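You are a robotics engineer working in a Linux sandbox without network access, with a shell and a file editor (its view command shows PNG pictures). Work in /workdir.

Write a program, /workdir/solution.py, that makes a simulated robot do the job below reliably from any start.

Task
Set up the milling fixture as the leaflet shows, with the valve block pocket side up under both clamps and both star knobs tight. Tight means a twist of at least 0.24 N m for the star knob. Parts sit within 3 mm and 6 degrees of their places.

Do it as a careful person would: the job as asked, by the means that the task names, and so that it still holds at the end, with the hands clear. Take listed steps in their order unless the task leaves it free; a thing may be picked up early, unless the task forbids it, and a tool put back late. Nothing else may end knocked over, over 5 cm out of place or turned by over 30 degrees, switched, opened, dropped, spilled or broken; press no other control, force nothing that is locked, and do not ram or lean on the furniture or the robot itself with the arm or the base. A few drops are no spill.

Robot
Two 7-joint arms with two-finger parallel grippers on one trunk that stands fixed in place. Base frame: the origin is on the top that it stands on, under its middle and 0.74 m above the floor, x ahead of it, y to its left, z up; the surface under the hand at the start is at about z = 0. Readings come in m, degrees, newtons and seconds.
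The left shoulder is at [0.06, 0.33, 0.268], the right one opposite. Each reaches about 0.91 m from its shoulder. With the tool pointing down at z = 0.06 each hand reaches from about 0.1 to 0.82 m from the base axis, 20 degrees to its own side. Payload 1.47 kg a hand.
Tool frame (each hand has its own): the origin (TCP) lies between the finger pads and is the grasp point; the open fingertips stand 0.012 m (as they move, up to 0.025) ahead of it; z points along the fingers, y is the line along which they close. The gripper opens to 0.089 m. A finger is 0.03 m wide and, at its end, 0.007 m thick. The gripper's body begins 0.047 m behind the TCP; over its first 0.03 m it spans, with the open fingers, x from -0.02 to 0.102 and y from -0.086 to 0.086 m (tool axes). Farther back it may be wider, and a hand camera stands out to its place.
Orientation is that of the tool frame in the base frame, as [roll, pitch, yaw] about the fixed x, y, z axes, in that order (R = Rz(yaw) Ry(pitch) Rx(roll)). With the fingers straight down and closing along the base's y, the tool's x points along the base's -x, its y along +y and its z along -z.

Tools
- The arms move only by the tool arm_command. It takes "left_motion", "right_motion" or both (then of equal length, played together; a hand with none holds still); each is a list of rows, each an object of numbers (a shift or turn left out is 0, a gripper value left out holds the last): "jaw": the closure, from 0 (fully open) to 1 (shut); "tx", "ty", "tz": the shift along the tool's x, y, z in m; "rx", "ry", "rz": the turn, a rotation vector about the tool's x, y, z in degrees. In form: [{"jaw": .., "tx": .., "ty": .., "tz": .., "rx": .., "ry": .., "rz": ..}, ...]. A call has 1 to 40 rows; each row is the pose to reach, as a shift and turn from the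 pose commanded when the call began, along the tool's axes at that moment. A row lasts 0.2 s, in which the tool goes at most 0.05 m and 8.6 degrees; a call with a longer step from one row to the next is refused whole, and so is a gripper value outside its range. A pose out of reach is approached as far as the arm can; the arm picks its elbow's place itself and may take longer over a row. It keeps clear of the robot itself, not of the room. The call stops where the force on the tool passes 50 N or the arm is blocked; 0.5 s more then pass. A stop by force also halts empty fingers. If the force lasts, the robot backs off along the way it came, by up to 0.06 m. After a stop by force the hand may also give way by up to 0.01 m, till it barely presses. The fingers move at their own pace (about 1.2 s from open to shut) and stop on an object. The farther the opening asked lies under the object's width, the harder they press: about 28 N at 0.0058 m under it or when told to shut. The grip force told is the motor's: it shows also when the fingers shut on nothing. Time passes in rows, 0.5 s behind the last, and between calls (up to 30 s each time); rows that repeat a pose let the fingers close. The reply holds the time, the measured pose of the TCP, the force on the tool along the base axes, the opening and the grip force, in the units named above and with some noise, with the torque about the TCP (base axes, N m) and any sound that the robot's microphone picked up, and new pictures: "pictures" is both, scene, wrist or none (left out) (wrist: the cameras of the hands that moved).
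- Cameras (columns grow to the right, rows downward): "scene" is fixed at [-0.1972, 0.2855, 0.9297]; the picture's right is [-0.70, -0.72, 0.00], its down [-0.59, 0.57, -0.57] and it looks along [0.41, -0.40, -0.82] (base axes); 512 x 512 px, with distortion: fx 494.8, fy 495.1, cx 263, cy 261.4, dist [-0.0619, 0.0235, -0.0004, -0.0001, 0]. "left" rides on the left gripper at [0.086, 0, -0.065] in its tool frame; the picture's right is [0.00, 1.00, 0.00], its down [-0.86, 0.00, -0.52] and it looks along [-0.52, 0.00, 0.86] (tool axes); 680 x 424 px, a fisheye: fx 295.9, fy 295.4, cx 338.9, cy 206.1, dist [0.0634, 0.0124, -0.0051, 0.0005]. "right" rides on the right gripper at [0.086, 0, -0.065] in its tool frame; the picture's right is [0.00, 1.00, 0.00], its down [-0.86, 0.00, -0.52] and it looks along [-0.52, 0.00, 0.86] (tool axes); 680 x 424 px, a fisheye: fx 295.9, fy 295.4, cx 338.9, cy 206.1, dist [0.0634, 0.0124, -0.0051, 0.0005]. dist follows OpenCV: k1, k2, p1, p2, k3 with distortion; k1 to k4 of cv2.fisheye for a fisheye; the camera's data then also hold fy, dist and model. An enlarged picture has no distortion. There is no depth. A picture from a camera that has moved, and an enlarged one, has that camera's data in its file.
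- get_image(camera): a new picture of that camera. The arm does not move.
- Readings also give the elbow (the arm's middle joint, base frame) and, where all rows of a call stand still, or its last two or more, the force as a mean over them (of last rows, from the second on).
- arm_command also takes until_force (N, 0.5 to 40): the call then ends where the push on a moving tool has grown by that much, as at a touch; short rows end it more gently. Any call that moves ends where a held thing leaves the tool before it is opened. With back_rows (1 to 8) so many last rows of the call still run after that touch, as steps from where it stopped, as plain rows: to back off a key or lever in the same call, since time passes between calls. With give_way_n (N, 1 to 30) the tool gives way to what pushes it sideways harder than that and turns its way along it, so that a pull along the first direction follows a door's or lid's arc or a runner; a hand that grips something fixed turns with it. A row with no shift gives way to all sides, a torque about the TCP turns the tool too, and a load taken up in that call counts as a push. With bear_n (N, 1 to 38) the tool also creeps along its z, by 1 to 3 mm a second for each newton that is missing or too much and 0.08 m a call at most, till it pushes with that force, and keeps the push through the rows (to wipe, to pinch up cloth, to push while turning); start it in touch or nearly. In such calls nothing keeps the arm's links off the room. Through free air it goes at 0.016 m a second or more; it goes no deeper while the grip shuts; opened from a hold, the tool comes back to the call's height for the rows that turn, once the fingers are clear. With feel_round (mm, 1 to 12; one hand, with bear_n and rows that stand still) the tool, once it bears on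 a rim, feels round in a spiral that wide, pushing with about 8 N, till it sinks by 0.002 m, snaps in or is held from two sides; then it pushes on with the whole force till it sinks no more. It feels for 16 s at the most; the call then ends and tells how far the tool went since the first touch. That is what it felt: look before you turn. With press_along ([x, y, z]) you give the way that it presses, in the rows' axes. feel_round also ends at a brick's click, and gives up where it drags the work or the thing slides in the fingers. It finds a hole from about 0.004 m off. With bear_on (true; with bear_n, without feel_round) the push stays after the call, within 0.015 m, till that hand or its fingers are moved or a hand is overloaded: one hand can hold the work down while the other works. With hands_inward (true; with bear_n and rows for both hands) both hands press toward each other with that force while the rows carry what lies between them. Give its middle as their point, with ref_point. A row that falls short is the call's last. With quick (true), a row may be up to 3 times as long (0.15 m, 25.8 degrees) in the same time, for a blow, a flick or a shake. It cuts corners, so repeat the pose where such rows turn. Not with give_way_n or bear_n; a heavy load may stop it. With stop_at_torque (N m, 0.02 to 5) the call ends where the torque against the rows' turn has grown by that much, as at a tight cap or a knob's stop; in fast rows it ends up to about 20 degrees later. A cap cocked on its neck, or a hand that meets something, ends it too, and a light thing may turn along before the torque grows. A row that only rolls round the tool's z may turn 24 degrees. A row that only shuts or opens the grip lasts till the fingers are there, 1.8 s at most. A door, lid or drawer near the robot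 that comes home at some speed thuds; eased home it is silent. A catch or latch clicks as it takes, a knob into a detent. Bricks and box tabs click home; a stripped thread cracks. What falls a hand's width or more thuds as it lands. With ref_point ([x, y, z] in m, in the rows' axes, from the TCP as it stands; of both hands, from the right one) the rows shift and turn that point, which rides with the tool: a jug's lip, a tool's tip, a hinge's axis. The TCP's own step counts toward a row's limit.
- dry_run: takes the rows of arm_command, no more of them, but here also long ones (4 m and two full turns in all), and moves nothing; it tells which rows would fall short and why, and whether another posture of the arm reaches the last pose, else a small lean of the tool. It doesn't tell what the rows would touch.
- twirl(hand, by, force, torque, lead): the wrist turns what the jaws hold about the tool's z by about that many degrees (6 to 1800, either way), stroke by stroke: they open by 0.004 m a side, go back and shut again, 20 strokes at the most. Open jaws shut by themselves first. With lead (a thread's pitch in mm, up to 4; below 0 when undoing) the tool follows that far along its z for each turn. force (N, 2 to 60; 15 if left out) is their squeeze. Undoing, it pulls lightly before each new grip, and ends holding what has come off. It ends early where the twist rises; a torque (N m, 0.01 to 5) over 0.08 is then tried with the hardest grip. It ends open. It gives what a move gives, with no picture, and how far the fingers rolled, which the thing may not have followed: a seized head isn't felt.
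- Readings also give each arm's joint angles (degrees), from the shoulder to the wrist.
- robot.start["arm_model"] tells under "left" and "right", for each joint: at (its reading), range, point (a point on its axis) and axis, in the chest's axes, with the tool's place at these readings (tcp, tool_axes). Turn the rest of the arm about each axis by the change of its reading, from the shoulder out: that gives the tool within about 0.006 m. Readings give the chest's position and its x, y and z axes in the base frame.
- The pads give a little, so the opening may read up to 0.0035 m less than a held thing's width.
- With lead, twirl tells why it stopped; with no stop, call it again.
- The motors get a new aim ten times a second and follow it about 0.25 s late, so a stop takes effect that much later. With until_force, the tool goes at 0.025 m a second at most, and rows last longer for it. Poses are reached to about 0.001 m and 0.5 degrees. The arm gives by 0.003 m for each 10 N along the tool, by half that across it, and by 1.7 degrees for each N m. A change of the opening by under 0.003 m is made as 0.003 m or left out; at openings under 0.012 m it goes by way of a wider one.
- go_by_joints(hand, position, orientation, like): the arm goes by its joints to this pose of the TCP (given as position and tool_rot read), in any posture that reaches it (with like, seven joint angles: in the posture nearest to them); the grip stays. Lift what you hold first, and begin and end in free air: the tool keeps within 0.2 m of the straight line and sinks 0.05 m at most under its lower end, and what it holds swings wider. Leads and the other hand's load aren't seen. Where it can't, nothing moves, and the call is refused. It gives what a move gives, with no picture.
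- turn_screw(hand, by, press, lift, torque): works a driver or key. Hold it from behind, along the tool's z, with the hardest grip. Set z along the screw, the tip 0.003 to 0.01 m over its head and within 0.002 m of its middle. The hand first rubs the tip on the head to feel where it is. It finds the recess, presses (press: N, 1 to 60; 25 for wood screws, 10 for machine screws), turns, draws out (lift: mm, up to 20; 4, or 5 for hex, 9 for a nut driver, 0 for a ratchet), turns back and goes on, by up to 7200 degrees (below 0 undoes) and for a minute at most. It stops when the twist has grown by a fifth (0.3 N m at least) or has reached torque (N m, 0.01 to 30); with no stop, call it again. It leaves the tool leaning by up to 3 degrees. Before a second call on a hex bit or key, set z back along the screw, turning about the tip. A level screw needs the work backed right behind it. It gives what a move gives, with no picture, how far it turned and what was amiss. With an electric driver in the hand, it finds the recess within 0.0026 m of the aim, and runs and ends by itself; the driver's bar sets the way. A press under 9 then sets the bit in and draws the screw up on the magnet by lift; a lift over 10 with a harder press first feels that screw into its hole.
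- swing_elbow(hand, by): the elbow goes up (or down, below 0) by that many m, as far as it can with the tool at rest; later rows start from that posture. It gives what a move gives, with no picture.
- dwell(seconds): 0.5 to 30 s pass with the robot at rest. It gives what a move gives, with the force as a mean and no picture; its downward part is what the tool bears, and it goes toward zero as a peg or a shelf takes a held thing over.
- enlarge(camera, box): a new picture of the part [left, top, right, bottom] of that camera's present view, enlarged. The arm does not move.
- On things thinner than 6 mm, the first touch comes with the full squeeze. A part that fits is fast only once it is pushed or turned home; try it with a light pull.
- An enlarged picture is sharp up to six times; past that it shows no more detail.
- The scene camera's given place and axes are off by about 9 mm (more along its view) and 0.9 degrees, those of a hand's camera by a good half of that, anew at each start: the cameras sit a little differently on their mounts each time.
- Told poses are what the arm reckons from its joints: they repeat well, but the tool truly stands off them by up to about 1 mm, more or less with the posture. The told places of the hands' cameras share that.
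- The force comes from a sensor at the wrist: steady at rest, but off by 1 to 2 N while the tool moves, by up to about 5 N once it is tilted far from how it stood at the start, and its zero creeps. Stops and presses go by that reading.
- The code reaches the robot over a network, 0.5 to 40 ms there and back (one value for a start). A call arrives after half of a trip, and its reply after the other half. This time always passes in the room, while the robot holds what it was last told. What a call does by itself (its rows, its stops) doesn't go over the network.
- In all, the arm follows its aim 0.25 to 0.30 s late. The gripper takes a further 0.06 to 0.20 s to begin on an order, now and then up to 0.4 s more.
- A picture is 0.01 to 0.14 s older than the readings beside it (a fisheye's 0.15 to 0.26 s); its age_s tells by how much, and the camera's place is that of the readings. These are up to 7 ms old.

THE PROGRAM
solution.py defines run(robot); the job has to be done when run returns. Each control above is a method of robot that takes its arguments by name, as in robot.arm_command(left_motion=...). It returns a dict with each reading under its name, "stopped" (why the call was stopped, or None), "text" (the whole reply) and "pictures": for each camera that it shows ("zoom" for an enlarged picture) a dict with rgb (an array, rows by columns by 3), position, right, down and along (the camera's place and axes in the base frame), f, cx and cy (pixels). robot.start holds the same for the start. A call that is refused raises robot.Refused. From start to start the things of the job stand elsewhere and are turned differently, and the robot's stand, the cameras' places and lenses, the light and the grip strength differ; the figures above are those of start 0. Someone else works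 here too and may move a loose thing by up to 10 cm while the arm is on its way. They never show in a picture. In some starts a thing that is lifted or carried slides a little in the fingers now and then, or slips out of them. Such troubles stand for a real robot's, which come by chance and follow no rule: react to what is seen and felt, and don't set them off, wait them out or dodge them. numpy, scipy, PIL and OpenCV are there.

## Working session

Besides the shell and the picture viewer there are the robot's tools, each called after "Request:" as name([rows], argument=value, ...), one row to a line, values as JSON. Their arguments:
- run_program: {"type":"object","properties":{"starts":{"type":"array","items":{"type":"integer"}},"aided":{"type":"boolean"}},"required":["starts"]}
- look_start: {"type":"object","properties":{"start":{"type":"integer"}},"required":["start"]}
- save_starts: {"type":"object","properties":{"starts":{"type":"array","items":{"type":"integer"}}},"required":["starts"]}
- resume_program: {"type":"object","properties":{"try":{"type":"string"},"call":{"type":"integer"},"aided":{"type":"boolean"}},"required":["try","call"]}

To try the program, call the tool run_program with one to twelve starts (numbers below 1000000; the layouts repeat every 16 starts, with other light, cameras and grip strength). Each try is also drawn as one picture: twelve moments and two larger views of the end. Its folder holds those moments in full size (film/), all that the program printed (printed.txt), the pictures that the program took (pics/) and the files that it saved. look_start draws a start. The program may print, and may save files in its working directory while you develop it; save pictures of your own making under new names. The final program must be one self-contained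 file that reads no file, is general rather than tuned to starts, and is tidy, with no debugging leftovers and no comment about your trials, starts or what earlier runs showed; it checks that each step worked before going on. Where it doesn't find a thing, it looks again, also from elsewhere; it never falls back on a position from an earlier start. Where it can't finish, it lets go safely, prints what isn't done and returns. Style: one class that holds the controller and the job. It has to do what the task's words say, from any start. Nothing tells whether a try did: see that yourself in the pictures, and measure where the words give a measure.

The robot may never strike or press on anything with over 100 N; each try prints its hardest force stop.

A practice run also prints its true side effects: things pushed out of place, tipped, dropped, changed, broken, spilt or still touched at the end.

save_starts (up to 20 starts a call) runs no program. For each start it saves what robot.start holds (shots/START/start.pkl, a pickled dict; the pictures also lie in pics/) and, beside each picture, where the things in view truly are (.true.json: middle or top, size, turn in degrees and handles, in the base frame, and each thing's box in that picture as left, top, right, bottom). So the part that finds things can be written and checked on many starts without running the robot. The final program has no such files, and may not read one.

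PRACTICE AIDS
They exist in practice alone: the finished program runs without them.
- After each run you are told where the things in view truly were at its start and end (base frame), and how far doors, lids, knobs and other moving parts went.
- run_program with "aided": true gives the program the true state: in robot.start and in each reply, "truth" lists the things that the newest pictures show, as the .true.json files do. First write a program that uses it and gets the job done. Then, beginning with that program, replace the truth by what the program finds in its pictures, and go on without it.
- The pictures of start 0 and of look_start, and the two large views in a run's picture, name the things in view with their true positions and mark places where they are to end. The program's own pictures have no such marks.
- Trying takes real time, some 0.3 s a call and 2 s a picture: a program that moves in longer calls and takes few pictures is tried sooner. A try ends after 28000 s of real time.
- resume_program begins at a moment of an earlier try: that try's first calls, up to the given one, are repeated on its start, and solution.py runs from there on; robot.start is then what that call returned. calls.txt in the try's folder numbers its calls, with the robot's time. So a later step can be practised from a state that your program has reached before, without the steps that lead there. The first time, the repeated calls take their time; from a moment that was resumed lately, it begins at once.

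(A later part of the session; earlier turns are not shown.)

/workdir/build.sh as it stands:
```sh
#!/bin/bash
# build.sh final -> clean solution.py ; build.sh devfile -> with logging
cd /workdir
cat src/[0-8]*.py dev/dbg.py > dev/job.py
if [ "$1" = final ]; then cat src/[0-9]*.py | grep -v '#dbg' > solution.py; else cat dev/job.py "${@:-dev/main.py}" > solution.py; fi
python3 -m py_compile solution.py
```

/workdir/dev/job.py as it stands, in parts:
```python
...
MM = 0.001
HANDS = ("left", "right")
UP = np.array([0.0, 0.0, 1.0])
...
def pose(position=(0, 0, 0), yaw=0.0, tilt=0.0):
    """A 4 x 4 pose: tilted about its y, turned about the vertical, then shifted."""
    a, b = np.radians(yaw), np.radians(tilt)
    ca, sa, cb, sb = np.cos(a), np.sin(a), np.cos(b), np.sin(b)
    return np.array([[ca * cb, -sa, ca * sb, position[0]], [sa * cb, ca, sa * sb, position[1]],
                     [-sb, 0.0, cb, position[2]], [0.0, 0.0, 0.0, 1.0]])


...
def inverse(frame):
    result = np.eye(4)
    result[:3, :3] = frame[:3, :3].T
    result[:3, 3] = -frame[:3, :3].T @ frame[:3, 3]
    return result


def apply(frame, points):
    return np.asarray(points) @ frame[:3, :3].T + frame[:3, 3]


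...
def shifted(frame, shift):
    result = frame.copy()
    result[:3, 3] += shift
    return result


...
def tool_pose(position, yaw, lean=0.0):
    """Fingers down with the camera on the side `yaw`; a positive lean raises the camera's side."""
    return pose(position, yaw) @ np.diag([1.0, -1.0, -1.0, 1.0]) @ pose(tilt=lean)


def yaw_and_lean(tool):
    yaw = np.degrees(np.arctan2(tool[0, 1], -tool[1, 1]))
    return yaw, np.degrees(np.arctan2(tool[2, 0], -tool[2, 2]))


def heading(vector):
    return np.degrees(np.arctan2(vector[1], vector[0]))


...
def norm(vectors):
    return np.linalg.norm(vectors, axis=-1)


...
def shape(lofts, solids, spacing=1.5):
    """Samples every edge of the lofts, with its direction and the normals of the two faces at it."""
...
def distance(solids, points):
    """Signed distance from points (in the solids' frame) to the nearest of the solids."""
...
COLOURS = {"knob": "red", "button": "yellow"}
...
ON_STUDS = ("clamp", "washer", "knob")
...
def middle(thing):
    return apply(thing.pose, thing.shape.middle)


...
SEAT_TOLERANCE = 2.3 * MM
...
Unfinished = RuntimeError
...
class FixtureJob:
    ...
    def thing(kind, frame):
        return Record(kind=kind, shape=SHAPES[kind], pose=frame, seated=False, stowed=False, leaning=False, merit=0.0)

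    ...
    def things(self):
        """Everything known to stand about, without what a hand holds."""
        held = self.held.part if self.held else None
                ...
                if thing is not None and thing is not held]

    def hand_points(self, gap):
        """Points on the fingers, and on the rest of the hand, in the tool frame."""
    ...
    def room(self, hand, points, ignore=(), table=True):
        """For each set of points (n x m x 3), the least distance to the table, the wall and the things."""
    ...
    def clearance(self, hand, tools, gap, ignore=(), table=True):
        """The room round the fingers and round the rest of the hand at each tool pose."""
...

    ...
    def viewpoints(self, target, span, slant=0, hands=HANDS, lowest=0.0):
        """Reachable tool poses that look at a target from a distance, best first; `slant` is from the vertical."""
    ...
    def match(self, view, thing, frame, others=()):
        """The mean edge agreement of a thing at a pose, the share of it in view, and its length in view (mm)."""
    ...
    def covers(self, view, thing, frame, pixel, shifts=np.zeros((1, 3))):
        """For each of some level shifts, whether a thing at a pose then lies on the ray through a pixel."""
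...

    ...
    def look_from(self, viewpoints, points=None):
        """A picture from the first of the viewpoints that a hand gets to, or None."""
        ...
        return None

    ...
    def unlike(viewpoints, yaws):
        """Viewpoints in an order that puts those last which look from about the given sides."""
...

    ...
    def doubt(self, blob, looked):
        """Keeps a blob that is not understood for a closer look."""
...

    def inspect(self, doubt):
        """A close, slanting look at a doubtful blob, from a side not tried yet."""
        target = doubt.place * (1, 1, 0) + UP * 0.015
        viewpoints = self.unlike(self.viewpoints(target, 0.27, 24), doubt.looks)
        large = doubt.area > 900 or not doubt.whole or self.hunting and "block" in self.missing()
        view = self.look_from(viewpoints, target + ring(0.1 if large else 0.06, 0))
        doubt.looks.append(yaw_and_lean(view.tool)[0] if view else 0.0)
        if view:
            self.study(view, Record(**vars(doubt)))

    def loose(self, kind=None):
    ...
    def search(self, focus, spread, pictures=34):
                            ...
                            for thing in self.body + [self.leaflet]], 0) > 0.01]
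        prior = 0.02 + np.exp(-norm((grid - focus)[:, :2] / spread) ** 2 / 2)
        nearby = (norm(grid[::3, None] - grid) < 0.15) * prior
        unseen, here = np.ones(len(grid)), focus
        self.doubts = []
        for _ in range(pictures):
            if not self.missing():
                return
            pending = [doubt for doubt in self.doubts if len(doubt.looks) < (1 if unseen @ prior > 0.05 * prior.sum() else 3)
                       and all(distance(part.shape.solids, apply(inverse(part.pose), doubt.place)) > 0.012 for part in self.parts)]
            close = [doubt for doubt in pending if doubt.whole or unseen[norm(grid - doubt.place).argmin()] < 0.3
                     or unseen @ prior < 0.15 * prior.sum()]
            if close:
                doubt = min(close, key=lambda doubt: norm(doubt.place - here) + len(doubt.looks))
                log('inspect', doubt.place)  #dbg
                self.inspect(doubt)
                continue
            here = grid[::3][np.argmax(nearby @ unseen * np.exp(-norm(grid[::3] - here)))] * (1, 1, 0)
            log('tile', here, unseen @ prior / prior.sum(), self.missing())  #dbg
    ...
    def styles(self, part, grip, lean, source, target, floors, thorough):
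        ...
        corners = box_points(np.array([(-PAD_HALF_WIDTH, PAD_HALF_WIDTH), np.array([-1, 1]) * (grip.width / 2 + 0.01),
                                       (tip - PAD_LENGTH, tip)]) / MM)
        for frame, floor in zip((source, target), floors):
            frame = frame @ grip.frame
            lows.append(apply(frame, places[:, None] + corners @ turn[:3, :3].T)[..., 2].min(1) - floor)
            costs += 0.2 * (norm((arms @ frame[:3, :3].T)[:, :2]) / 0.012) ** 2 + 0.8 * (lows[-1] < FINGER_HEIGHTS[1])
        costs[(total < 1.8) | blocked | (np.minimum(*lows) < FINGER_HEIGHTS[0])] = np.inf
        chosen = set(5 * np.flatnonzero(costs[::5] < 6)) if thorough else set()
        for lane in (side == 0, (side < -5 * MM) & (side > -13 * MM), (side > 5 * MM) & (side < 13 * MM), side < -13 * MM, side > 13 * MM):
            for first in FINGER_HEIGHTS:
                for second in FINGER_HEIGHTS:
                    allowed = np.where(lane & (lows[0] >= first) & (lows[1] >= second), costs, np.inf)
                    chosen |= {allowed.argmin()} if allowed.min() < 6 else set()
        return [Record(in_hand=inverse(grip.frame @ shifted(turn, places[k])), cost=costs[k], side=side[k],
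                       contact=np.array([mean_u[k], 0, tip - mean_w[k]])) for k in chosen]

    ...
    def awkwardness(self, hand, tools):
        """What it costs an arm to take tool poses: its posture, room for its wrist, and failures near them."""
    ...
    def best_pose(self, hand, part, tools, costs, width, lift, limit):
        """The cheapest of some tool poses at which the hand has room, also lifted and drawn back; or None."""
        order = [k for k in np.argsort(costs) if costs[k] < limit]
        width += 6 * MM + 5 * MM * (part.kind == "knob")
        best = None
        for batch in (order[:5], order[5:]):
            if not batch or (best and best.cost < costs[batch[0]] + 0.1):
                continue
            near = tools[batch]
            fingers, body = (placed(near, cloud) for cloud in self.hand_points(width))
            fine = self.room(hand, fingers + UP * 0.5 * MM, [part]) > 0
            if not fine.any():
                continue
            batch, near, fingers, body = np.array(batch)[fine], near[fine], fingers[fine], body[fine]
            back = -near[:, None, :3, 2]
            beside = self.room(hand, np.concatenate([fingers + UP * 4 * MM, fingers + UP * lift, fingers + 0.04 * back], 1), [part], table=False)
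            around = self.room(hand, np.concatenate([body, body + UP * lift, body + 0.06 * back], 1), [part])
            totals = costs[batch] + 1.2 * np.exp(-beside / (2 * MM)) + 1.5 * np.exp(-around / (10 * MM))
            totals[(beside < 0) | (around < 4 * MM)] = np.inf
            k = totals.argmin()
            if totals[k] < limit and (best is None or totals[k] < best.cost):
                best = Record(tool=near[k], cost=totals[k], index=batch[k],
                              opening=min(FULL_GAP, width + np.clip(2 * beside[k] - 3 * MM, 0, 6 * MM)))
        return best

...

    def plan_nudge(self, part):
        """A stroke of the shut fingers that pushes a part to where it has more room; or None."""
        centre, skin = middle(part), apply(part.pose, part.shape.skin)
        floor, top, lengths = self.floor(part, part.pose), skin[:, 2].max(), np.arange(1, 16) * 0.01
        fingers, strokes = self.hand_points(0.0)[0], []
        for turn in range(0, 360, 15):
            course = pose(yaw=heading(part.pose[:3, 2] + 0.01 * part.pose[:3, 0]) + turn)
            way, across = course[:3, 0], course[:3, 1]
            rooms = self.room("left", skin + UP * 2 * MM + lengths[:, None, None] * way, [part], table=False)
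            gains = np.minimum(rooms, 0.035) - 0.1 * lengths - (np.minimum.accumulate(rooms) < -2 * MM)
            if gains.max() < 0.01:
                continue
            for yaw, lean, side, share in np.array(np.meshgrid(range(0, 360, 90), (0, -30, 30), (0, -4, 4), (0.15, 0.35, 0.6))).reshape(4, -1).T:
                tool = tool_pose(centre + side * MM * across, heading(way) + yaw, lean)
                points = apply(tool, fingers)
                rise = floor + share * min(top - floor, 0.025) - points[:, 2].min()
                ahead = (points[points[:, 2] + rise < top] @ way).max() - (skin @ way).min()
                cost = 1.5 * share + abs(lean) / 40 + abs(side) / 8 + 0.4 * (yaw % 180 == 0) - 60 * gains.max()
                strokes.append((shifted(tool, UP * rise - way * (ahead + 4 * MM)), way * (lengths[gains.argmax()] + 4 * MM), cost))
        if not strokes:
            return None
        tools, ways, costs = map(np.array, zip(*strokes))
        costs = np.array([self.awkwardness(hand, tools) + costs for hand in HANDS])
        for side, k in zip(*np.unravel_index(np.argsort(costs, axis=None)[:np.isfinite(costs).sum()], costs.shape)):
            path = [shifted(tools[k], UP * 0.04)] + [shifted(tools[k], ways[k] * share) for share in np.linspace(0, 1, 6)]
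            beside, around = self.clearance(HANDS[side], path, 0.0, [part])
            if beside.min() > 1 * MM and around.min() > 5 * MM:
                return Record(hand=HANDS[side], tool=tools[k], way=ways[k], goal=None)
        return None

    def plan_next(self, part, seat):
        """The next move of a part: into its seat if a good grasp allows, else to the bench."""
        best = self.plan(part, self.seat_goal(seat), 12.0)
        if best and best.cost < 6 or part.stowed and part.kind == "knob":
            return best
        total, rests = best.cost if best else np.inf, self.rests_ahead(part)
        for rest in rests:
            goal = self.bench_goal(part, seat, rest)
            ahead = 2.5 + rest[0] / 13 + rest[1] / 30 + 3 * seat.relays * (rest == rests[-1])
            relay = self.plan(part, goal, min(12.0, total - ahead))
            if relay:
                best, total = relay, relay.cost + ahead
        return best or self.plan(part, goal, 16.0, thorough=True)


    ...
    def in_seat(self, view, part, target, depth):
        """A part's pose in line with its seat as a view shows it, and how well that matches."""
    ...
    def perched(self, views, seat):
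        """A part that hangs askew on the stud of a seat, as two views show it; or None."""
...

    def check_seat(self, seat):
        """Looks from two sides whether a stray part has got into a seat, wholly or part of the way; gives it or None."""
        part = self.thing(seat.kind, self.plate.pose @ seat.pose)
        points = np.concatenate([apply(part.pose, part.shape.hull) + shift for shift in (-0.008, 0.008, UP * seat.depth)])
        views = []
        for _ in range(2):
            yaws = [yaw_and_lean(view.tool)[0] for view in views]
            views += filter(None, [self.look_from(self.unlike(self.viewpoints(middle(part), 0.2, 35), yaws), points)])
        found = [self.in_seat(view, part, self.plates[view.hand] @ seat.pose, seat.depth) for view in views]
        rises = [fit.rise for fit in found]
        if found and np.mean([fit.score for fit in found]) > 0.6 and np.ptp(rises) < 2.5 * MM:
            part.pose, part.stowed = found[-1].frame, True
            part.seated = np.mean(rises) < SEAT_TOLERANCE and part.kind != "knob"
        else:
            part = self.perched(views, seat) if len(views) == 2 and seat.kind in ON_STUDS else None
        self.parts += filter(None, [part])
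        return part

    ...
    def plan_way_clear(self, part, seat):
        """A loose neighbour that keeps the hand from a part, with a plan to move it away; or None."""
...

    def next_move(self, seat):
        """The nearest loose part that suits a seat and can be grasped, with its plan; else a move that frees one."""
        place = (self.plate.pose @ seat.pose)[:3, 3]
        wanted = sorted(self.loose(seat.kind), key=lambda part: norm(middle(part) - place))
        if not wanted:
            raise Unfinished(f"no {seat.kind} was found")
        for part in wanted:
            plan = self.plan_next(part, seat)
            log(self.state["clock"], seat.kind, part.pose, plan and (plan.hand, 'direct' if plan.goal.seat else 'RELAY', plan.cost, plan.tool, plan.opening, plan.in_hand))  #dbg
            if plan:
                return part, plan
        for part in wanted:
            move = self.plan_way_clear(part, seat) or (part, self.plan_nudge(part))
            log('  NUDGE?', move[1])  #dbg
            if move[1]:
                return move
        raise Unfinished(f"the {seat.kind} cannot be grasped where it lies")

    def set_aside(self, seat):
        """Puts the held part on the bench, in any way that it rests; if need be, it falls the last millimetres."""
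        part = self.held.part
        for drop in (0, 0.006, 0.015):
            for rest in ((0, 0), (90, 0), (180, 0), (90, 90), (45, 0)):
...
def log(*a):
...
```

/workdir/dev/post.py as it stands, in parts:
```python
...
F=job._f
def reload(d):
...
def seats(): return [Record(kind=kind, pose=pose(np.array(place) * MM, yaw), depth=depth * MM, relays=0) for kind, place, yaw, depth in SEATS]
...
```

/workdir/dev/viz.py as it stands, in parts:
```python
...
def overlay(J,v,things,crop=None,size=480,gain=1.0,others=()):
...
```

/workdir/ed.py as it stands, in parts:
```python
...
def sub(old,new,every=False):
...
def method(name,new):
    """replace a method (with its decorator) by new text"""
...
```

View /workdir/runs/031_start12/pics/000_right.png

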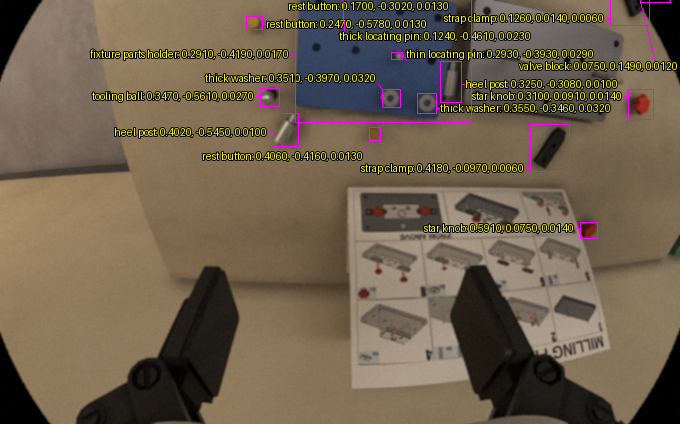

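```bash
cd /workdir && grep -E "AHEAD|NUDGE|post <" runs/024_start12/log.txt | cut -c1-330 | tail -14; grep -E "guess post" runs/030_start12/log.txt | head -20 | cut -c1-200; cat dev/viz.py | head -40
```

```text
found post <[ 296.3 -307.3   10. ] yaw -8.1 z [ 0.999 -0.052  0.   ]> 1.341
found post <[ 377.5 -529.8   10. ] yaw -63.3 z [ 0.828 -0.56   0.   ]> 1.336
641.7 post <[ 296.3 -307.3   10. ] yaw -8.1 z [ 0.999 -0.052  0.   ]> None
641.7 post <[ 377.5 -529.8   10. ] yaw -63.3 z [ 0.828 -0.56   0.   ]> (right, direct, 5.863, <[ 415.4 -555.4   31.1] yaw -34.1 lean -35.0>, 0.032, <[-25.4   0.   43.5] yaw 0.0 lean 55.0>)
715.5 post <[ 296.3 -307.3   10. ] yaw -8.1 z [ 0.999 -0.052  0.   ]> None
  NUDGE? {hand=left tool=<[ 277.3 -306.3   36.6] yaw -3.0 lean 0.0> way=[ 0.1138 -0.0059 -0.    ] goal=None}
812.4 post <[ 405.1 -312.3   10.1] yaw -83.0 z [ 0.999 -0.046  0.   ]> (right, RELAY, 2.558, <[ 430.1 -313.5   32.3] yaw -2.6 lean 0.0>, 0.032, <[-25.    0.   22.2] yaw 0.0 lean 90.0>)
850.7 post <[398.6 -18.   10. ] yaw 40.0 z [0.766 0.643 0.   ]> (left, direct, 5.982, <[435.3  12.8  30.2] yaw 40.0 lean -40.0>, 0.032, <[-23.7   0.   46.3] yaw 0.0 lean 50.0>)
      guess post [-1.  0.  0.] [ 0.4298 -0.1082  0.01  ] {score=0.3056 share=1 length=213.1} 0.4686 0.7077
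      guess post [-1.  0. -0.] [ 0.4312 -0.1002  0.01  ] {score=0.322 share=1 length=213.4} 0.5285 0.7481
      guess post [-1.  0. -0.] [ 0.3242 -0.3084  0.01  ] {score=0.5293 share=0.909 length=177.8} 1 1.137
      guess post [-0. -0. -1.] [ 0.3472 -0.5626  0.028 ] {score=0.4495 share=1 length=217} 1 1.065
      guess post [-0. -0.  1.] [ 0.3446 -0.562   0.028 ] {score=0.3984 share=1 length=227.2} 1 1.016
      guess post [-1.  0. -0.] [ 0.3531 -0.5812  0.01  ] {score=0.35 share=0.7693 length=168.8} 1 0.9554
      guess post [-1.  0. -0.] [ 0.3521 -0.5815  0.01  ] {score=0.341 share=0.7575 length=164.8} 0.9993 0.9451
      guess post [ 0. -0.  1.] [ 0.3412 -0.3932  0.048 ] {score=0.4696 share=1 length=192.3} 0.8681 1.027
      guess post [ 0. -0.  1.] [ 0.1293 -0.4622  0.028 ] {score=0.1961 share=1 length=219.1} 1 0.8118
      guess post [ 0. -0. -1.] [ 0.1268 -0.4594  0.028 ] {score=0.3375 share=1 length=223.7} 1 0.9541
      guess post [-0. -0.  1.] [ 0.2906 -0.3906  0.048 ] {score=0.3333 share=1 length=175.6} 1 0.9402
      guess post [-0. -0. -1.] [ 0.2905 -0.3904  0.048 ] {score=0.318 share=1 length=179.5} 1 0.9258
      guess post [-1.  0.  0.] [ 0.2904 -0.4196  0.03  ] {score=0.3004 share=1 length=199.6} 1 0.9125
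      guess post [-1.  0. -0.] [ 0.3236 -0.3094  0.01  ] {score=0.5558 share=0.9456 length=196} 0.9968 1.183
      guess post [-1.  0. -0.] [ 0.3292 -0.3093  0.01  ] {score=0.3483 share=0.9761 length=200.7} 0.9437 0.8527
      guess post [ 0. -0.  1.] [ 0.3441 -0.3048  0.028 ] {score=0.2528 share=1 length=205} 0.5803 0.698
      guess post [-1. -0. -0.] [ 0.1236 -0.454   0.01  ] {score=0.2327 share=1 length=211.6} 1 0.5854
      guess post [-1.  0.  0.] [ 0.1228 -0.4534  0.01  ] {score=0.2304 share=1 length=211.4} 1 0.5901
      guess post [0. 0. 1.] [ 0.1288 -0.464   0.028 ] {score=0.2173 share=1 length=226.3} 1 0.6523
      guess post [0. 0. 1.] [ 0.3469 -0.561   0.028 ] {score=0.4653 share=1 length=223.7} 1 1.037
import sys,pickle,time,json,glob; sys.path.insert(0,'/workdir/dev')
from job import *
from mont import show
np.set_printoptions(suppress=True,linewidth=170,precision=4)
def overlay(J,v,things,crop=None,size=480,gain=1.0,others=()):
    im=v.lens['rgb']
    if crop is None: x0,y0,s=0,0,size/im.shape[1]; H=int(im.shape[0]*s)
    else:
        c=J.project(v,crop[0]); r=crop[1]*J.scale(v,crop[0]); x0,y0=c-r; s=size/2/r; H=size
    M=np.array([[s,0,-x0*s],[0,s,-y0*s]])
    out=cv2.warpAffine(im,M,(size,H),flags=cv2.INTER_CUBIC)
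    out=(255*(out/255.*gain).clip(0,1)**0.75).astype(np.uint8)
    for t in things:
        o=J.outline(v,t,t.pose,others,limit=2000)
        if len(o.points)==0: continue
        p=(J.project(v,apply(t.pose,o.points))-(x0,y0))*s
        for x,y in p:
            if 0<=x<size and 0<=y<H: cv2.circle(out,(int(x*16),int(y*16)),8,(0,255,0),-1,cv2.LINE_AA,4)
    return out
def load(d):
    V,start=pickle.load(open(d+'/survey.pkl','rb'))
    J=FixtureJob(Record(start=start)); return J,V
def fmt(f): return None if f is None else f"{(f[:3,3]*1000).round(1)} yaw {heading(f[:3,0]):.2f} z {f[:3,2].round(4)}"
import os
def prepared(d):
    J,V=load(d)
    over=[v for v in V if v.tag=='over']
    for v in over:
        f=J.spot_plate(v)
        if f is not None: J.plate=J.thing('plate',f); break
    for h in HANDS: J.calibrate(h,[v for v in V if v.tag=='cal' and v.hand==h])
    for v in V: v.cache={}
    return J,V
from truth import truth,NAMES
def furnished(d):
    J,V=prepared(d); over=[v for v in V if v.tag=='over']
    J.leaflet=J.thing('leaflet',J.spot_leaflet(over)[1])
    hs=[h for h in (J.spot_holder(v) for v in over) if h is not None]
    J.holder=J.thing('holder',hs[-1])
    return J,V
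```

```bash
cd /workdir/dev && cat > t36.py <<'E'
from post import *
for run,kind in (('030_start12','post'),('030_start15','washer')):
    J,V=reload(run); self=J
    part=[p for p in J.loose(kind)][0]
    print(run,F(part.pose),'in plate',apply(inverse(J.plate.pose),middle(part)),'holder',F(J.holder.pose),J.failures and len(J.failures))
    centre, skin = middle(part), apply(part.pose, part.shape.skin)
    floor, top, lengths = self.floor(part, part.pose), skin[:, 2].max(), np.arange(1, 16) * 0.01
    for turn in range(0,360,15):
        course = pose(yaw=heading(part.pose[:3, 2] + 0.01 * part.pose[:3, 0]) + turn); way=course[:3,0]
        rooms = self.room("left", skin + UP * 2 * MM + lengths[:, None, None] * way, [part], table=False)
        if rooms[0]>-0.004: print(turn,heading(way).round(),(rooms*1000).round(1))
    ims=[overlay(J,v,[part,J.holder],(middle(part),0.07),400,1.3) for v in V if v.lens.get('model')!='fisheye' and J.match(v,part,part.pose).share>0.6][-4:]
    cv2.imwrite(f'/workdir/tmp/{kind}.png',np.hstack(ims)[...,::-1])
a,b=cv2.imread('/workdir/tmp/post.png'),cv2.imread('/workdir/tmp/washer.png'); w=max(a.shape[1],b.shape[1])
cv2.imwrite('/workdir/tmp/a.png',np.vstack([np.pad(x,((0,0),(0,w-x.shape[1]),(0,0))) for x in (a,b)]))
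E
python3 t36.py
```

```text
030_start12 <[ 295.6 -309.8   10. ] yaw -179.1 lean -90.0> in plate [-0.1591 -0.0444  0.0102] holder <[ 290.  -419.2    0. ] yaw -94.6 z [0. 0. 1.]> []
0 1.0 [-1.3 -0.4  0.6  1.6  2.5  3.5  5.   9.1 12.9 20.1 28.3 18.3  8.4 -0.9 -7.6]
15 16.0 [ 1.2  3.7  1.  -1.5  0.9  1.4  9.  18.3 27.9 37.5 32.2 22.6 13.   3.5 -4.6]
30 31.0 [  3.5  -1.1  -6.2 -11.2 -11.1  -7.2   1.4  10.   18.6  27.2  35.7  34.7  26.1  17.5   8.9]
45 46.0 [  1.7  -5.3 -12.3 -14.5 -14.7 -14.7  -9.9  -3.    4.   10.9  17.9  24.9  31.8  38.8  32.9]
60 61.0 [  0.2  -8.4 -14.5 -14.7 -14.7 -14.7 -14.7 -14.7 -14.6 -10.   -5.2  -0.3   4.6   9.4  14.3]
75 76.0 [ -0.9 -10.5 -14.5 -14.7 -14.7 -14.7 -14.7 -14.7 -14.7 -14.7 -14.7 -14.7 -14.6 -14.6 -14.6]
90 91.0 [ -1.2 -11.1 -14.7 -14.7 -14.7 -14.7 -14.7 -14.7 -14.7 -14.7 -14.7 -14.7 -14.7 -14.7 -14.7]
105 106.0 [ -0.8 -10.4 -14.5 -14.7 -14.7 -14.7 -14.7 -14.7 -14.7 -14.7 -14.7 -14.7 -14.7 -14.7 -14.7]
120 121.0 [  0.2  -8.4 -14.5 -14.7 -14.8 -14.8 -14.8 -14.8 -14.8 -14.8 -14.8 -14.8 -14.8 -14.8 -14.8]
135 136.0 [  1.8  -5.1 -12.1 -14.5 -14.8 -14.8 -14.8 -14.8 -14.8 -14.8 -14.8 -14.8 -14.4 -14.4 -14.4]
150 151.0 [  1.9  -0.9  -5.8 -10.6 -14.5 -14.4 -14.8 -14.8 -14.8 -14.8 -14.4 -14.4 -14.4 -14.4 -14.4]
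165 166.0 [ -0.6   1.    1.5  -0.9  -3.4  -5.8  -8.2 -10.7 -13.1 -14.4 -14.4 -14.4 -14.3 -11.7  -2. ]
180 -179.0 [-3.2 -4.2 -5.1 -6.1 -7.1 -8.  -8.7 -8.7 -8.7 -8.7 -8.7 -8.7 -4.6  3.4 13.4]
345 -14.0 [-3.9 -5.6 -7.2 -8.7 -8.7 -8.7 -9.4 -7.1  2.3 12.  21.8 22.2 12.5  3.1 -5. ]
030_start15 <[ 300.5 -154.5   30. ] yaw 0.0 z [-0.  0.  1.]> in plate [-0.104  -0.0189  0.0331] holder <[ 276.1 -313.     0. ] yaw -83.5 z [-0. -0.  1.]> 3
0 0.0 [ 2.   2.   1.7 -0.4  2.   2.   2.8 12.  22.  31.9 41.9 50.9 42.2 33.5 24.8]
15 15.0 [ 2.   2.   2.   2.   2.   2.   2.   9.4 18.9 28.5 38.2 47.8 47.1 38.8 30.5]
30 30.0 [ 2.   2.   2.   2.   2.   2.   2.   2.3 10.  18.6 27.2 35.8 44.5 52.1 44.7]
45 45.0 [ 2.   2.   2.   2.   2.   2.   1.9  1.9  1.9  3.2  9.8 16.8 23.9 30.9 38. ]
60 60.0 [2.  2.  2.  2.  2.  2.  1.9 1.9 1.9 1.9 1.9 1.9 1.9 2.6 7.1]
75 75.0 [2.  2.  2.  2.  2.  2.  1.9 1.9 1.9 1.9 1.9 1.9 1.8 1.8 1.8]
90 90.0 [ 2.   2.   2.   1.7 -0.8  1.5  1.9  1.9  1.9  1.9  1.9  1.9  1.9 -1.  -4. ]
105 105.0 [ 2.  -2.2 -0.9 -4.  -4.  -4.  -2.5 -2.7 -0.9  1.9  1.9 -5.6 -2.2 -4.6 -4.1]
120 120.0 [ 2.  -0.3 -1.9 -1.1 -4.  -4.  -1.  -1.4 -2.8  1.9  1.9  1.9  1.9  1.9  1.9]
135 135.0 [ 0.3 -2.7 -1.3 -1.5  2.   2.   2.   2.   2.   2.   2.   2.   2.   1.9  2. ]
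150 150.0 [-2.3 -1.5 -2.5 -0.2  2.   2.   2.   2.   2.   2.   2.   2.   7.  15.5 24.1]
270 -90.0 [-2.  -0.   2.1  2.1  2.9  9.3  6.4  6.8  9.9 12.  12.  12.  11.6 12.  12. ]
285 -75.0 [0.6 2.1 2.1 2.1 2.1 3.  3.  3.  3.  4.1 3.  3.  3.  3.  3.3]
300 -60.0 [ 2.1  2.1  2.1  2.1  2.1  4.5  3.   3.   3.5  9.4 12.  12.  12.  12.4 13.9]
315 -45.0 [ 2.   2.1  0.2 -1.9  0.   2.1  2.6 10.5 12.4 15.3 19.8 25.1 30.7 36.5 42.4]
330 -30.0 [ 2.   2.  -1.9 -1.9 -1.9 -0.   2.1  4.8 14.5 24.4 34.4 44.4 53.2 61.  64.8]
345 -15.0 [ 2.   2.  -1.9 -1.9 -1.9  0.8  2.1  9.4 18.9 28.5 38.2 47.9 47.5 39.8 32.6]
```

View /workdir/tmp/a.png

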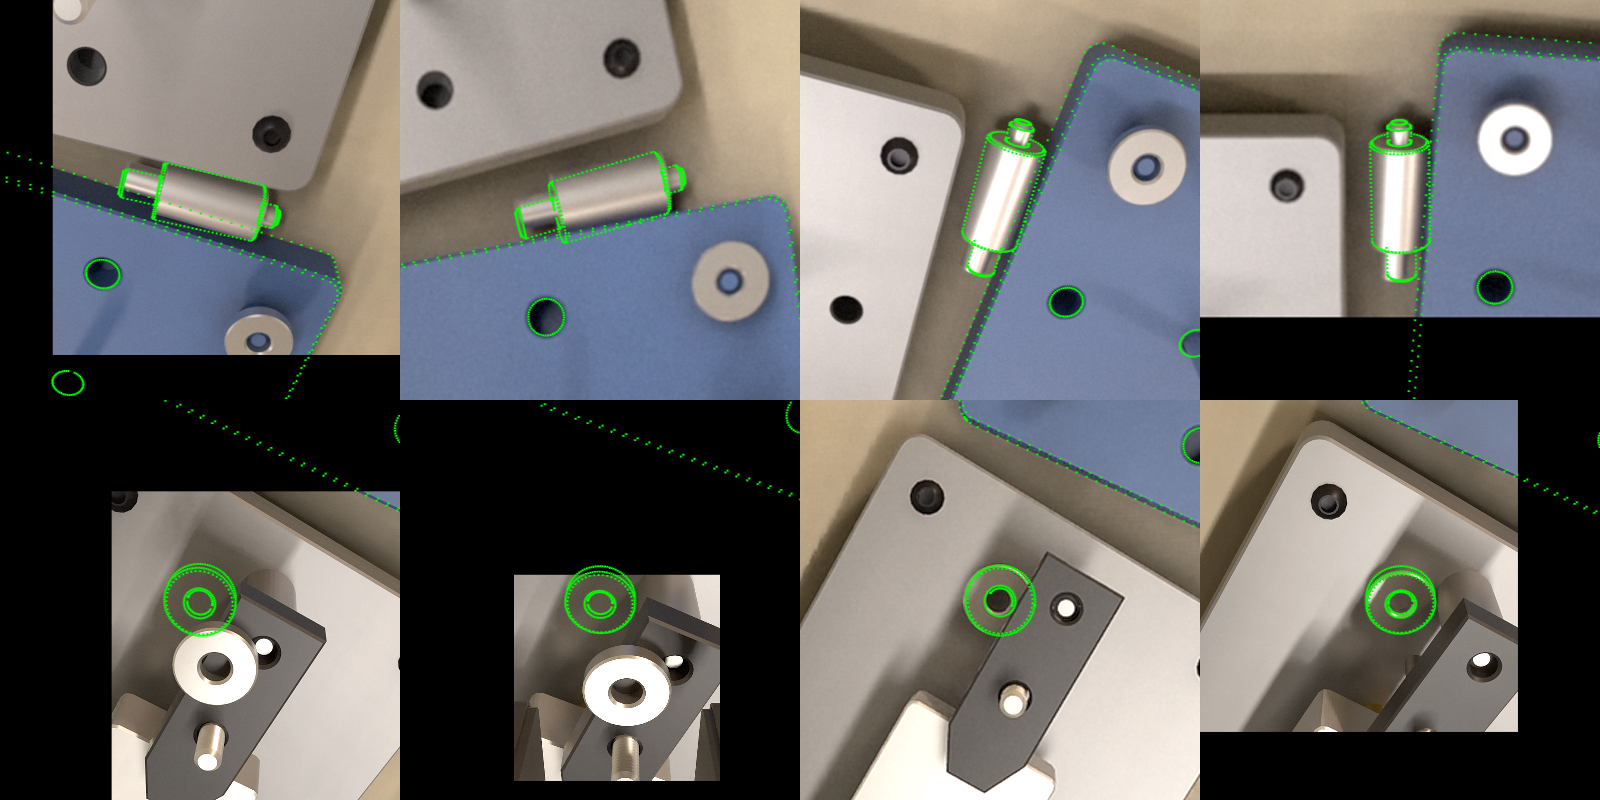

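```bash
cd /workdir && cat > tmp/e.py <<'E'
from ed import *
method('plan_nudge','''
    def plan_nudge(self, part):
        """A stroke of the shut fingers that pushes a part to where it has more room; or None."""
        centre, skin = middle(part), apply(part.pose, part.shape.skin)
        floor, top, lengths = self.floor(part, part.pose), skin[:, 2].max(), np.arange(1, 16) * 0.01
        axis, fingers = heading(part.pose[:3, 2] + 0.01 * part.pose[:3, 0]), self.hand_points(0.0)[0]
        courses, strokes = [], []
        for turn in range(0, 360, 5):
            way = pose(yaw=axis + turn)[:3, 0]
            rooms = self.room("left", skin + UP * 2 * MM + lengths[:, None, None] * way, [part], table=False)
            gains = np.minimum(rooms, 0.035) - 0.1 * lengths - (np.minimum.accumulate(rooms) < -2.5 * MM)
            if gains.max() > 0.01:
                courses.append((way, lengths[gains.argmax()], -60 * gains.max() + 0.6 * abs(np.sin(np.radians(2 * turn)))))
        if not courses:
            return None
        for k, (lean, side, share) in enumerate(np.random.default_rng(0).uniform((-40, -7, 0.12), (40, 7, 0.78), (4000, 3))):
            (way, length, cost), yaw = courses[k // 4 % len(courses)], 90 * (k % 4)
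            tool = tool_pose(centre + side * MM * np.cross(UP, way), heading(way) + yaw, lean * (abs(lean) > 15))
            points = apply(tool, fingers)
            rise = floor + share * min(top - floor, 0.025) - points[:, 2].min()
            ahead = (points[points[:, 2] + rise < top] @ way).max() - (skin @ way).min()
            cost += 1.5 * share + abs(lean) / 40 + abs(side) / 5 + 0.4 * (yaw % 180 == 0)
            strokes.append((shifted(tool, UP * rise - way * (ahead + 4 * MM)), way * (length + 4 * MM), cost))
        tools, ways, costs = map(np.array, zip(*strokes))
        costs = np.array([self.awkwardness(hand, tools) + costs for hand in HANDS])
        for side, k in zip(*np.unravel_index(np.argsort(costs, axis=None)[:np.isfinite(costs).sum()], costs.shape)):
            path = [shifted(tools[k], UP * 0.04)] + [shifted(tools[k], ways[k] * share) for share in np.linspace(0, 1, 6)]
            beside, around = self.clearance(HANDS[side], path, 0.0, [part])
            if beside.min() > 1 * MM and around.min() > 5 * MM:
                return Record(hand=HANDS[side], tool=tools[k], way=ways[k], goal=None)
        return None
''')
sub('''        for lane in (side == 0, (side < -5 * MM) & (side > -13 * MM), (side > 5 * MM) & (side < 13 * MM), side < -13 * MM, side > 13 * MM):
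''','''        lanes = [side == 0] + [(way * side > low * MM) & (way * side < high * MM) for way in (1, -1)
                               for low, high in ((5, 13), (13, 41)) + ((7, 9), (9, 11), (11, 13)) * thorough]
        for lane in lanes:
''')
sub('''            pending = [doubt for doubt in self.doubts if len(doubt.looks) < (1 if unseen @ prior > 0.05 * prior.sum() else 3)
                       and all(distance(part.shape.solids, apply(inverse(part.pose), doubt.place)) > 0.012 for part in self.parts)]
''','''            late = unseen @ prior < 0.05 * prior.sum()
            pending = [doubt for doubt in self.doubts if len(doubt.looks) < (3 if late else 1)
                       and not any(self.explains(part, doubt, late) for part in self.parts)]
''')
sub('''    def inspect(self, doubt):
''','''    def explains(self, part, doubt, strict):
        """Whether a doubtful blob may belong to a known part beside it; if strict, the part has to cover it."""
        return (COLOURS.get(part.kind, "grey") in (doubt.colour, COLOURS.get(part.kind) if doubt.colour == "grey" else None)
                and distance(part.shape.solids, apply(inverse(part.pose), doubt.place)) < 0.012
                and (not strict or self.covers(doubt.view, part, part.pose, doubt.pixel)[0]))

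    def inspect(self, doubt):
''')
E
PYTHONPATH=. python3 tmp/e.py && ./build.sh && cd dev && cat > t37.py <<'E'
from post import *
S=seats()
for run,kind in (('030_start12','post'),('030_start15','washer'),('023_start12','post')):
    J,V=reload(run); self=J; J.failures=[]
    part=[p for p in J.loose(kind)][0]; seat=[s for s in S if s.kind==kind][-1]
    t=time.time(); p=J.plan_next(part,seat); print(run,F(part.pose),p and (p.hand,p.cost,F(p.tool),F(p.in_hand)),round(time.time()-t))
    t=time.time(); p=J.plan_nudge(part); print('  nudge',p and F(p),round(time.time()-t))
E
timeout 560 python3 t37.py
```

```text
030_start12 <[ 295.6 -309.8   10. ] yaw -179.1 lean -90.0> None 51
  nudge {hand=left tool=<[ 276.4 -306.2   39.3] yaw -4.1 lean 0.0> way=[ 0.1137 -0.0082 -0.    ] goal=None} 6
030_start15 <[ 300.5 -154.5   30. ] yaw 0.0 z [-0.  0.  1.]> None 5
  nudge None 34
023_start12 <[ 295.9 -309.3   10. ] yaw -179.9 lean -90.0> None 46
  nudge {hand=left tool=<[ 276.7 -305.3   39.3] yaw -4.9 lean 0.0> way=[ 0.1136 -0.0098 -0.    ] goal=None} 5
```

```bash
cd /workdir && cat > tmp/e.py <<'E'
from ed import *
sub('''(COLOURS.get(part.kind, "grey") in (doubt.colour, COLOURS.get(part.kind) if doubt.colour == "grey" else None)
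''','''(doubt.colour in ("grey", COLOURS.get(part.kind))
''')
E
PYTHONPATH=. python3 tmp/e.py && ./build.sh && cd dev && cat > t38.py <<'E'
from post import *
J,V=reload('030_start15'); J.failures=[]
part=J.loose('washer')[0]; c=middle(part)
def near(hand,pts):
    d={t.kind:float(distance(t.shape.solids,apply(inverse(t.pose),pts)).min()) for t in J.things() if t is not part}
    k=min(d,key=d.get); return k,round(d[k]*1000,1)
for yaw in (0,180):
  for lean in (0,-5,5,-10,10,-20,20):
    for side in (8,10,12,14):
        t=tool_pose(c+np.array([side*MM,0,0]),yaw,lean)
        f,b=J.hand_points(0.030); P=apply(t,J.hand_points(0.024)[0]); t=shifted(t,UP*(0.0305-P[:,2].min()))
        print(yaw,lean,side,near('left',apply(t,f)),near('left',apply(t,b)),[round(J.awkwardness(h,np.array([t]))[0],1) for h in HANDS])
E
python3 t38.py | head -60
```

```text
0 0 8 ('clamp', -1.8) ('clamp', -1.8) [np.float64(0.1), np.float64(0.4)]
0 0 10 ('clamp', 0.2) ('clamp', 0.2) [np.float64(0.1), np.float64(0.4)]
0 0 12 ('plate', 0.8) ('clamp', 2.2) [np.float64(0.1), np.float64(0.4)]
0 0 14 ('plate', 0.8) ('clamp', 4.2) [np.float64(0.1), np.float64(0.4)]
0 -5 8 ('clamp', -0.9) ('clamp', -0.5) [np.float64(0.1), np.float64(0.1)]
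0 -5 10 ('plate', 0.8) ('clamp', 1.5) [np.float64(0.1), np.float64(0.1)]
0 -5 12 ('plate', 0.8) ('clamp', 3.5) [np.float64(0.1), np.float64(0.1)]
0 -5 14 ('plate', 0.8) ('clamp', 5.5) [np.float64(0.1), np.float64(0.1)]
0 5 8 ('clamp', -3.1) ('clamp', -3.1) [np.float64(0.1), np.float64(1.0)]
0 5 10 ('clamp', -1.1) ('clamp', -1.1) [np.float64(0.1), np.float64(1.0)]
0 5 12 ('plate', 0.8) ('clamp', 0.3) [np.float64(0.1), np.float64(1.0)]
0 5 14 ('plate', 0.8) ('clamp', 2.3) [np.float64(0.1), np.float64(1.0)]
0 -10 8 ('post', -0.3) ('clamp', 1.0) [np.float64(0.1), np.float64(0.1)]
0 -10 10 ('plate', 0.8) ('clamp', 3.0) [np.float64(0.1), np.float64(0.1)]
0 -10 12 ('plate', 0.8) ('clamp', 5.0) [np.float64(0.1), np.float64(0.1)]
0 -10 14 ('plate', 0.8) ('clamp', 7.0) [np.float64(0.1), np.float64(0.1)]
0 10 8 ('clamp', -4.2) ('clamp', -4.2) [np.float64(0.2), np.float64(1.8)]
0 10 10 ('clamp', -2.2) ('clamp', -2.2) [np.float64(0.2), np.float64(1.8)]
0 10 12 ('clamp', -0.2) ('clamp', -0.3) [np.float64(0.2), np.float64(1.8)]
0 10 14 ('plate', 0.8) ('clamp', 0.5) [np.float64(0.2), np.float64(1.8)]
0 -20 8 ('post', -3.4) ('clamp', 4.3) [np.float64(0.1), np.float64(0.1)]
0 -20 10 ('post', -1.7) ('clamp', 6.3) [np.float64(0.1), np.float64(0.1)]
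0 -20 12 ('post', 0.1) ('clamp', 8.3) [np.float64(0.1), np.float64(0.1)]
0 -20 14 ('plate', 0.8) ('clamp', 10.2) [np.float64(0.1), np.float64(0.1)]
0 20 8 ('clamp', -2.5) ('clamp', -2.5) [np.float64(0.2), np.float64(3.1)]
0 20 10 ('clamp', -2.5) ('clamp', -2.5) [np.float64(0.2), np.float64(3.1)]
0 20 12 ('clamp', -2.1) ('clamp', -2.5) [np.float64(0.2), np.float64(3.1)]
0 20 14 ('clamp', -0.1) ('clamp', -2.5) [np.float64(0.2), np.float64(3.1)]
180 0 8 ('clamp', -1.8) ('clamp', -1.8) [np.float64(0.2), np.float64(1.2)]
180 0 10 ('clamp', 0.2) ('clamp', 0.2) [np.float64(0.2), np.float64(1.2)]
180 0 12 ('plate', 0.8) ('clamp', 2.2) [np.float64(0.2), np.float64(1.2)]
180 0 14 ('plate', 0.8) ('clamp', 4.2) [np.float64(0.2), np.float64(1.2)]
180 -5 8 ('clamp', -3.1) ('clamp', -3.1) [np.float64(0.2), np.float64(1.4)]
180 -5 10 ('clamp', -1.1) ('clamp', -1.1) [np.float64(0.2), np.float64(1.4)]
180 -5 12 ('plate', 0.8) ('clamp', 0.3) [np.float64(0.2), np.float64(1.4)]
180 -5 14 ('plate', 0.8) ('clamp', 2.3) [np.float64(0.2), np.float64(1.4)]
180 5 8 ('clamp', -0.9) ('clamp', -0.5) [np.float64(0.2), np.float64(1.3)]
180 5 10 ('plate', 0.8) ('clamp', 1.5) [np.float64(0.2), np.float64(1.3)]
180 5 12 ('plate', 0.8) ('clamp', 3.5) [np.float64(0.2), np.float64(1.4)]
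180 5 14 ('plate', 0.8) ('clamp', 5.5) [np.float64(0.2), np.float64(1.4)]
180 -10 8 ('clamp', -4.2) ('clamp', -4.2) [np.float64(0.2), np.float64(2.0)]
180 -10 10 ('clamp', -2.2) ('clamp', -2.2) [np.float64(0.2), np.float64(1.9)]
180 -10 12 ('clamp', -0.2) ('clamp', -0.3) [np.float64(0.2), np.float64(1.9)]
180 -10 14 ('plate', 0.8) ('clamp', 0.5) [np.float64(0.2), np.float64(1.9)]
180 10 8 ('post', -0.3) ('clamp', 1.0) [np.float64(0.2), np.float64(1.7)]
180 10 10 ('plate', 0.8) ('clamp', 3.0) [np.float64(0.2), np.float64(1.7)]
180 10 12 ('plate', 0.8) ('clamp', 5.0) [np.float64(0.2), np.float64(1.7)]
180 10 14 ('plate', 0.8) ('clamp', 7.0) [np.float64(0.2), np.float64(1.7)]
180 -20 8 ('clamp', -2.5) ('clamp', -2.5) [np.float64(0.2), np.float64(3.1)]
180 -20 10 ('clamp', -2.5) ('clamp', -2.5) [np.float64(0.2), np.float64(3.1)]
180 -20 12 ('clamp', -2.1) ('clamp', -2.5) [np.float64(0.2), np.float64(3.1)]
180 -20 14 ('clamp', -0.1) ('clamp', -2.5) [np.float64(0.2), np.float64(3.1)]
180 20 8 ('post', -3.4) ('clamp', 4.3) [np.float64(0.4), np.float64(2.3)]
180 20 10 ('post', -1.7) ('clamp', 6.3) [np.float64(0.4), np.float64(2.3)]
180 20 12 ('post', 0.1) ('clamp', 8.3) [np.float64(0.4), np.float64(2.3)]
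180 20 14 ('plate', 0.8) ('clamp', 10.2) [np.float64(0.4), np.float64(2.3)]
```

```bash
cd /workdir && cat > tmp/e.py <<'E'
from ed import *
sub('''            totals[(beside < 0) | (around < 4 * MM)] = np.inf
''','''            totals[around < 4 * MM] += 6
            totals[(beside < 0) | (around < 1.5 * MM)] = np.inf
''')
sub('''        return best or self.plan(part, goal, 16.0, thorough=True)''','''        return best or self.plan(part, goal, 17.0, thorough=True)''')
method('check_seat','''
    def two_views(self, part, slant, rise=0.0):
        """Close pictures of a part, and of the space up to a rise above it, from two sides as far as they are reached."""
        points = np.concatenate([apply(part.pose, part.shape.hull) + shift for shift in (-0.008, 0.008, UP * rise)])
        views = []
        for _ in range(2):
            yaws = [yaw_and_lean(view.tool)[0] for view in views]
            views += filter(None, [self.look_from(self.unlike(self.viewpoints(middle(part), 0.2, slant), yaws), points)])
        return views

    def check_seat(self, seat):
        """Looks whether a stray part has got into a seat, wholly or part of the way; gives it or None."""
        part = self.thing(seat.kind, self.plate.pose @ seat.pose)
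        views = self.two_views(part, 35, seat.depth)
        found = [self.in_seat(view, part, self.plates[view.hand] @ seat.pose, seat.depth) for view in views]
        rises = [fit.rise for fit in found]
        if found and np.mean([fit.score for fit in found]) > 0.6 and np.ptp(rises) < 2.5 * MM:
            part.pose, part.stowed = found[-1].frame, True
            part.seated = np.mean(rises) < SEAT_TOLERANCE and part.kind != "knob"
        else:
            part = self.perched(views, seat) if len(views) == 2 and seat.kind in ON_STUDS else None
        self.parts += filter(None, [part])
        return part
''')
method('next_move','''
    def next_move(self, seat):
        """The nearest loose part that suits a seat and can be grasped, with its plan; else a move that frees one."""
        place = (self.plate.pose @ seat.pose)[:3, 3]
        for slant in (10, 25, None):
            wanted = sorted(self.loose(seat.kind), key=lambda part: norm(middle(part) - place))
            if not wanted:
                raise Unfinished(f"no {seat.kind} was found")
            for part in wanted:
                plan = self.plan_next(part, seat)
                log(self.state["clock"], seat.kind, part.pose, plan and (plan.hand, 'direct' if plan.goal.seat else 'RELAY', plan.cost, plan.tool, plan.opening, plan.in_hand))  #dbg
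                if plan:
                    return part, plan
            for part in wanted:
                if slant:
                    self.look_closer(part, slant, seat)
                move = self.plan_way_clear(part, seat) or (part, self.plan_nudge(part))
                log('  NUDGE?', move[1])  #dbg
                if move[1]:
                    return move
        raise Unfinished(f"the {seat.kind} cannot be grasped where it lies")
''')
E
PYTHONPATH=. python3 tmp/e.py && ./build.sh && cd dev && timeout 560 python3 t37.py
```

```text
030_start12 <[ 295.6 -309.8   10. ] yaw -179.1 lean -90.0> None 58
  nudge {hand=left tool=<[ 276.4 -306.2   39.3] yaw -4.1 lean 0.0> way=[ 0.1137 -0.0082 -0.    ] goal=None} 6
030_start15 <[ 300.5 -154.5   30. ] yaw 0.0 z [-0.  0.  1.]> ('left', np.float64(12.348005323190549), '<[ 312.5 -154.5   56.5] yaw 0.0 lean 0.0>', '<[-12.    0.   26.5] yaw 0.0 lean 0.0>') 5
  nudge None 35
023_start12 <[ 295.9 -309.3   10. ] yaw -179.9 lean -90.0> None 51
  nudge {hand=left tool=<[ 276.7 -305.3   39.3] yaw -4.9 lean 0.0> way=[ 0.1136 -0.0098 -0.    ] goal=None} 6
```

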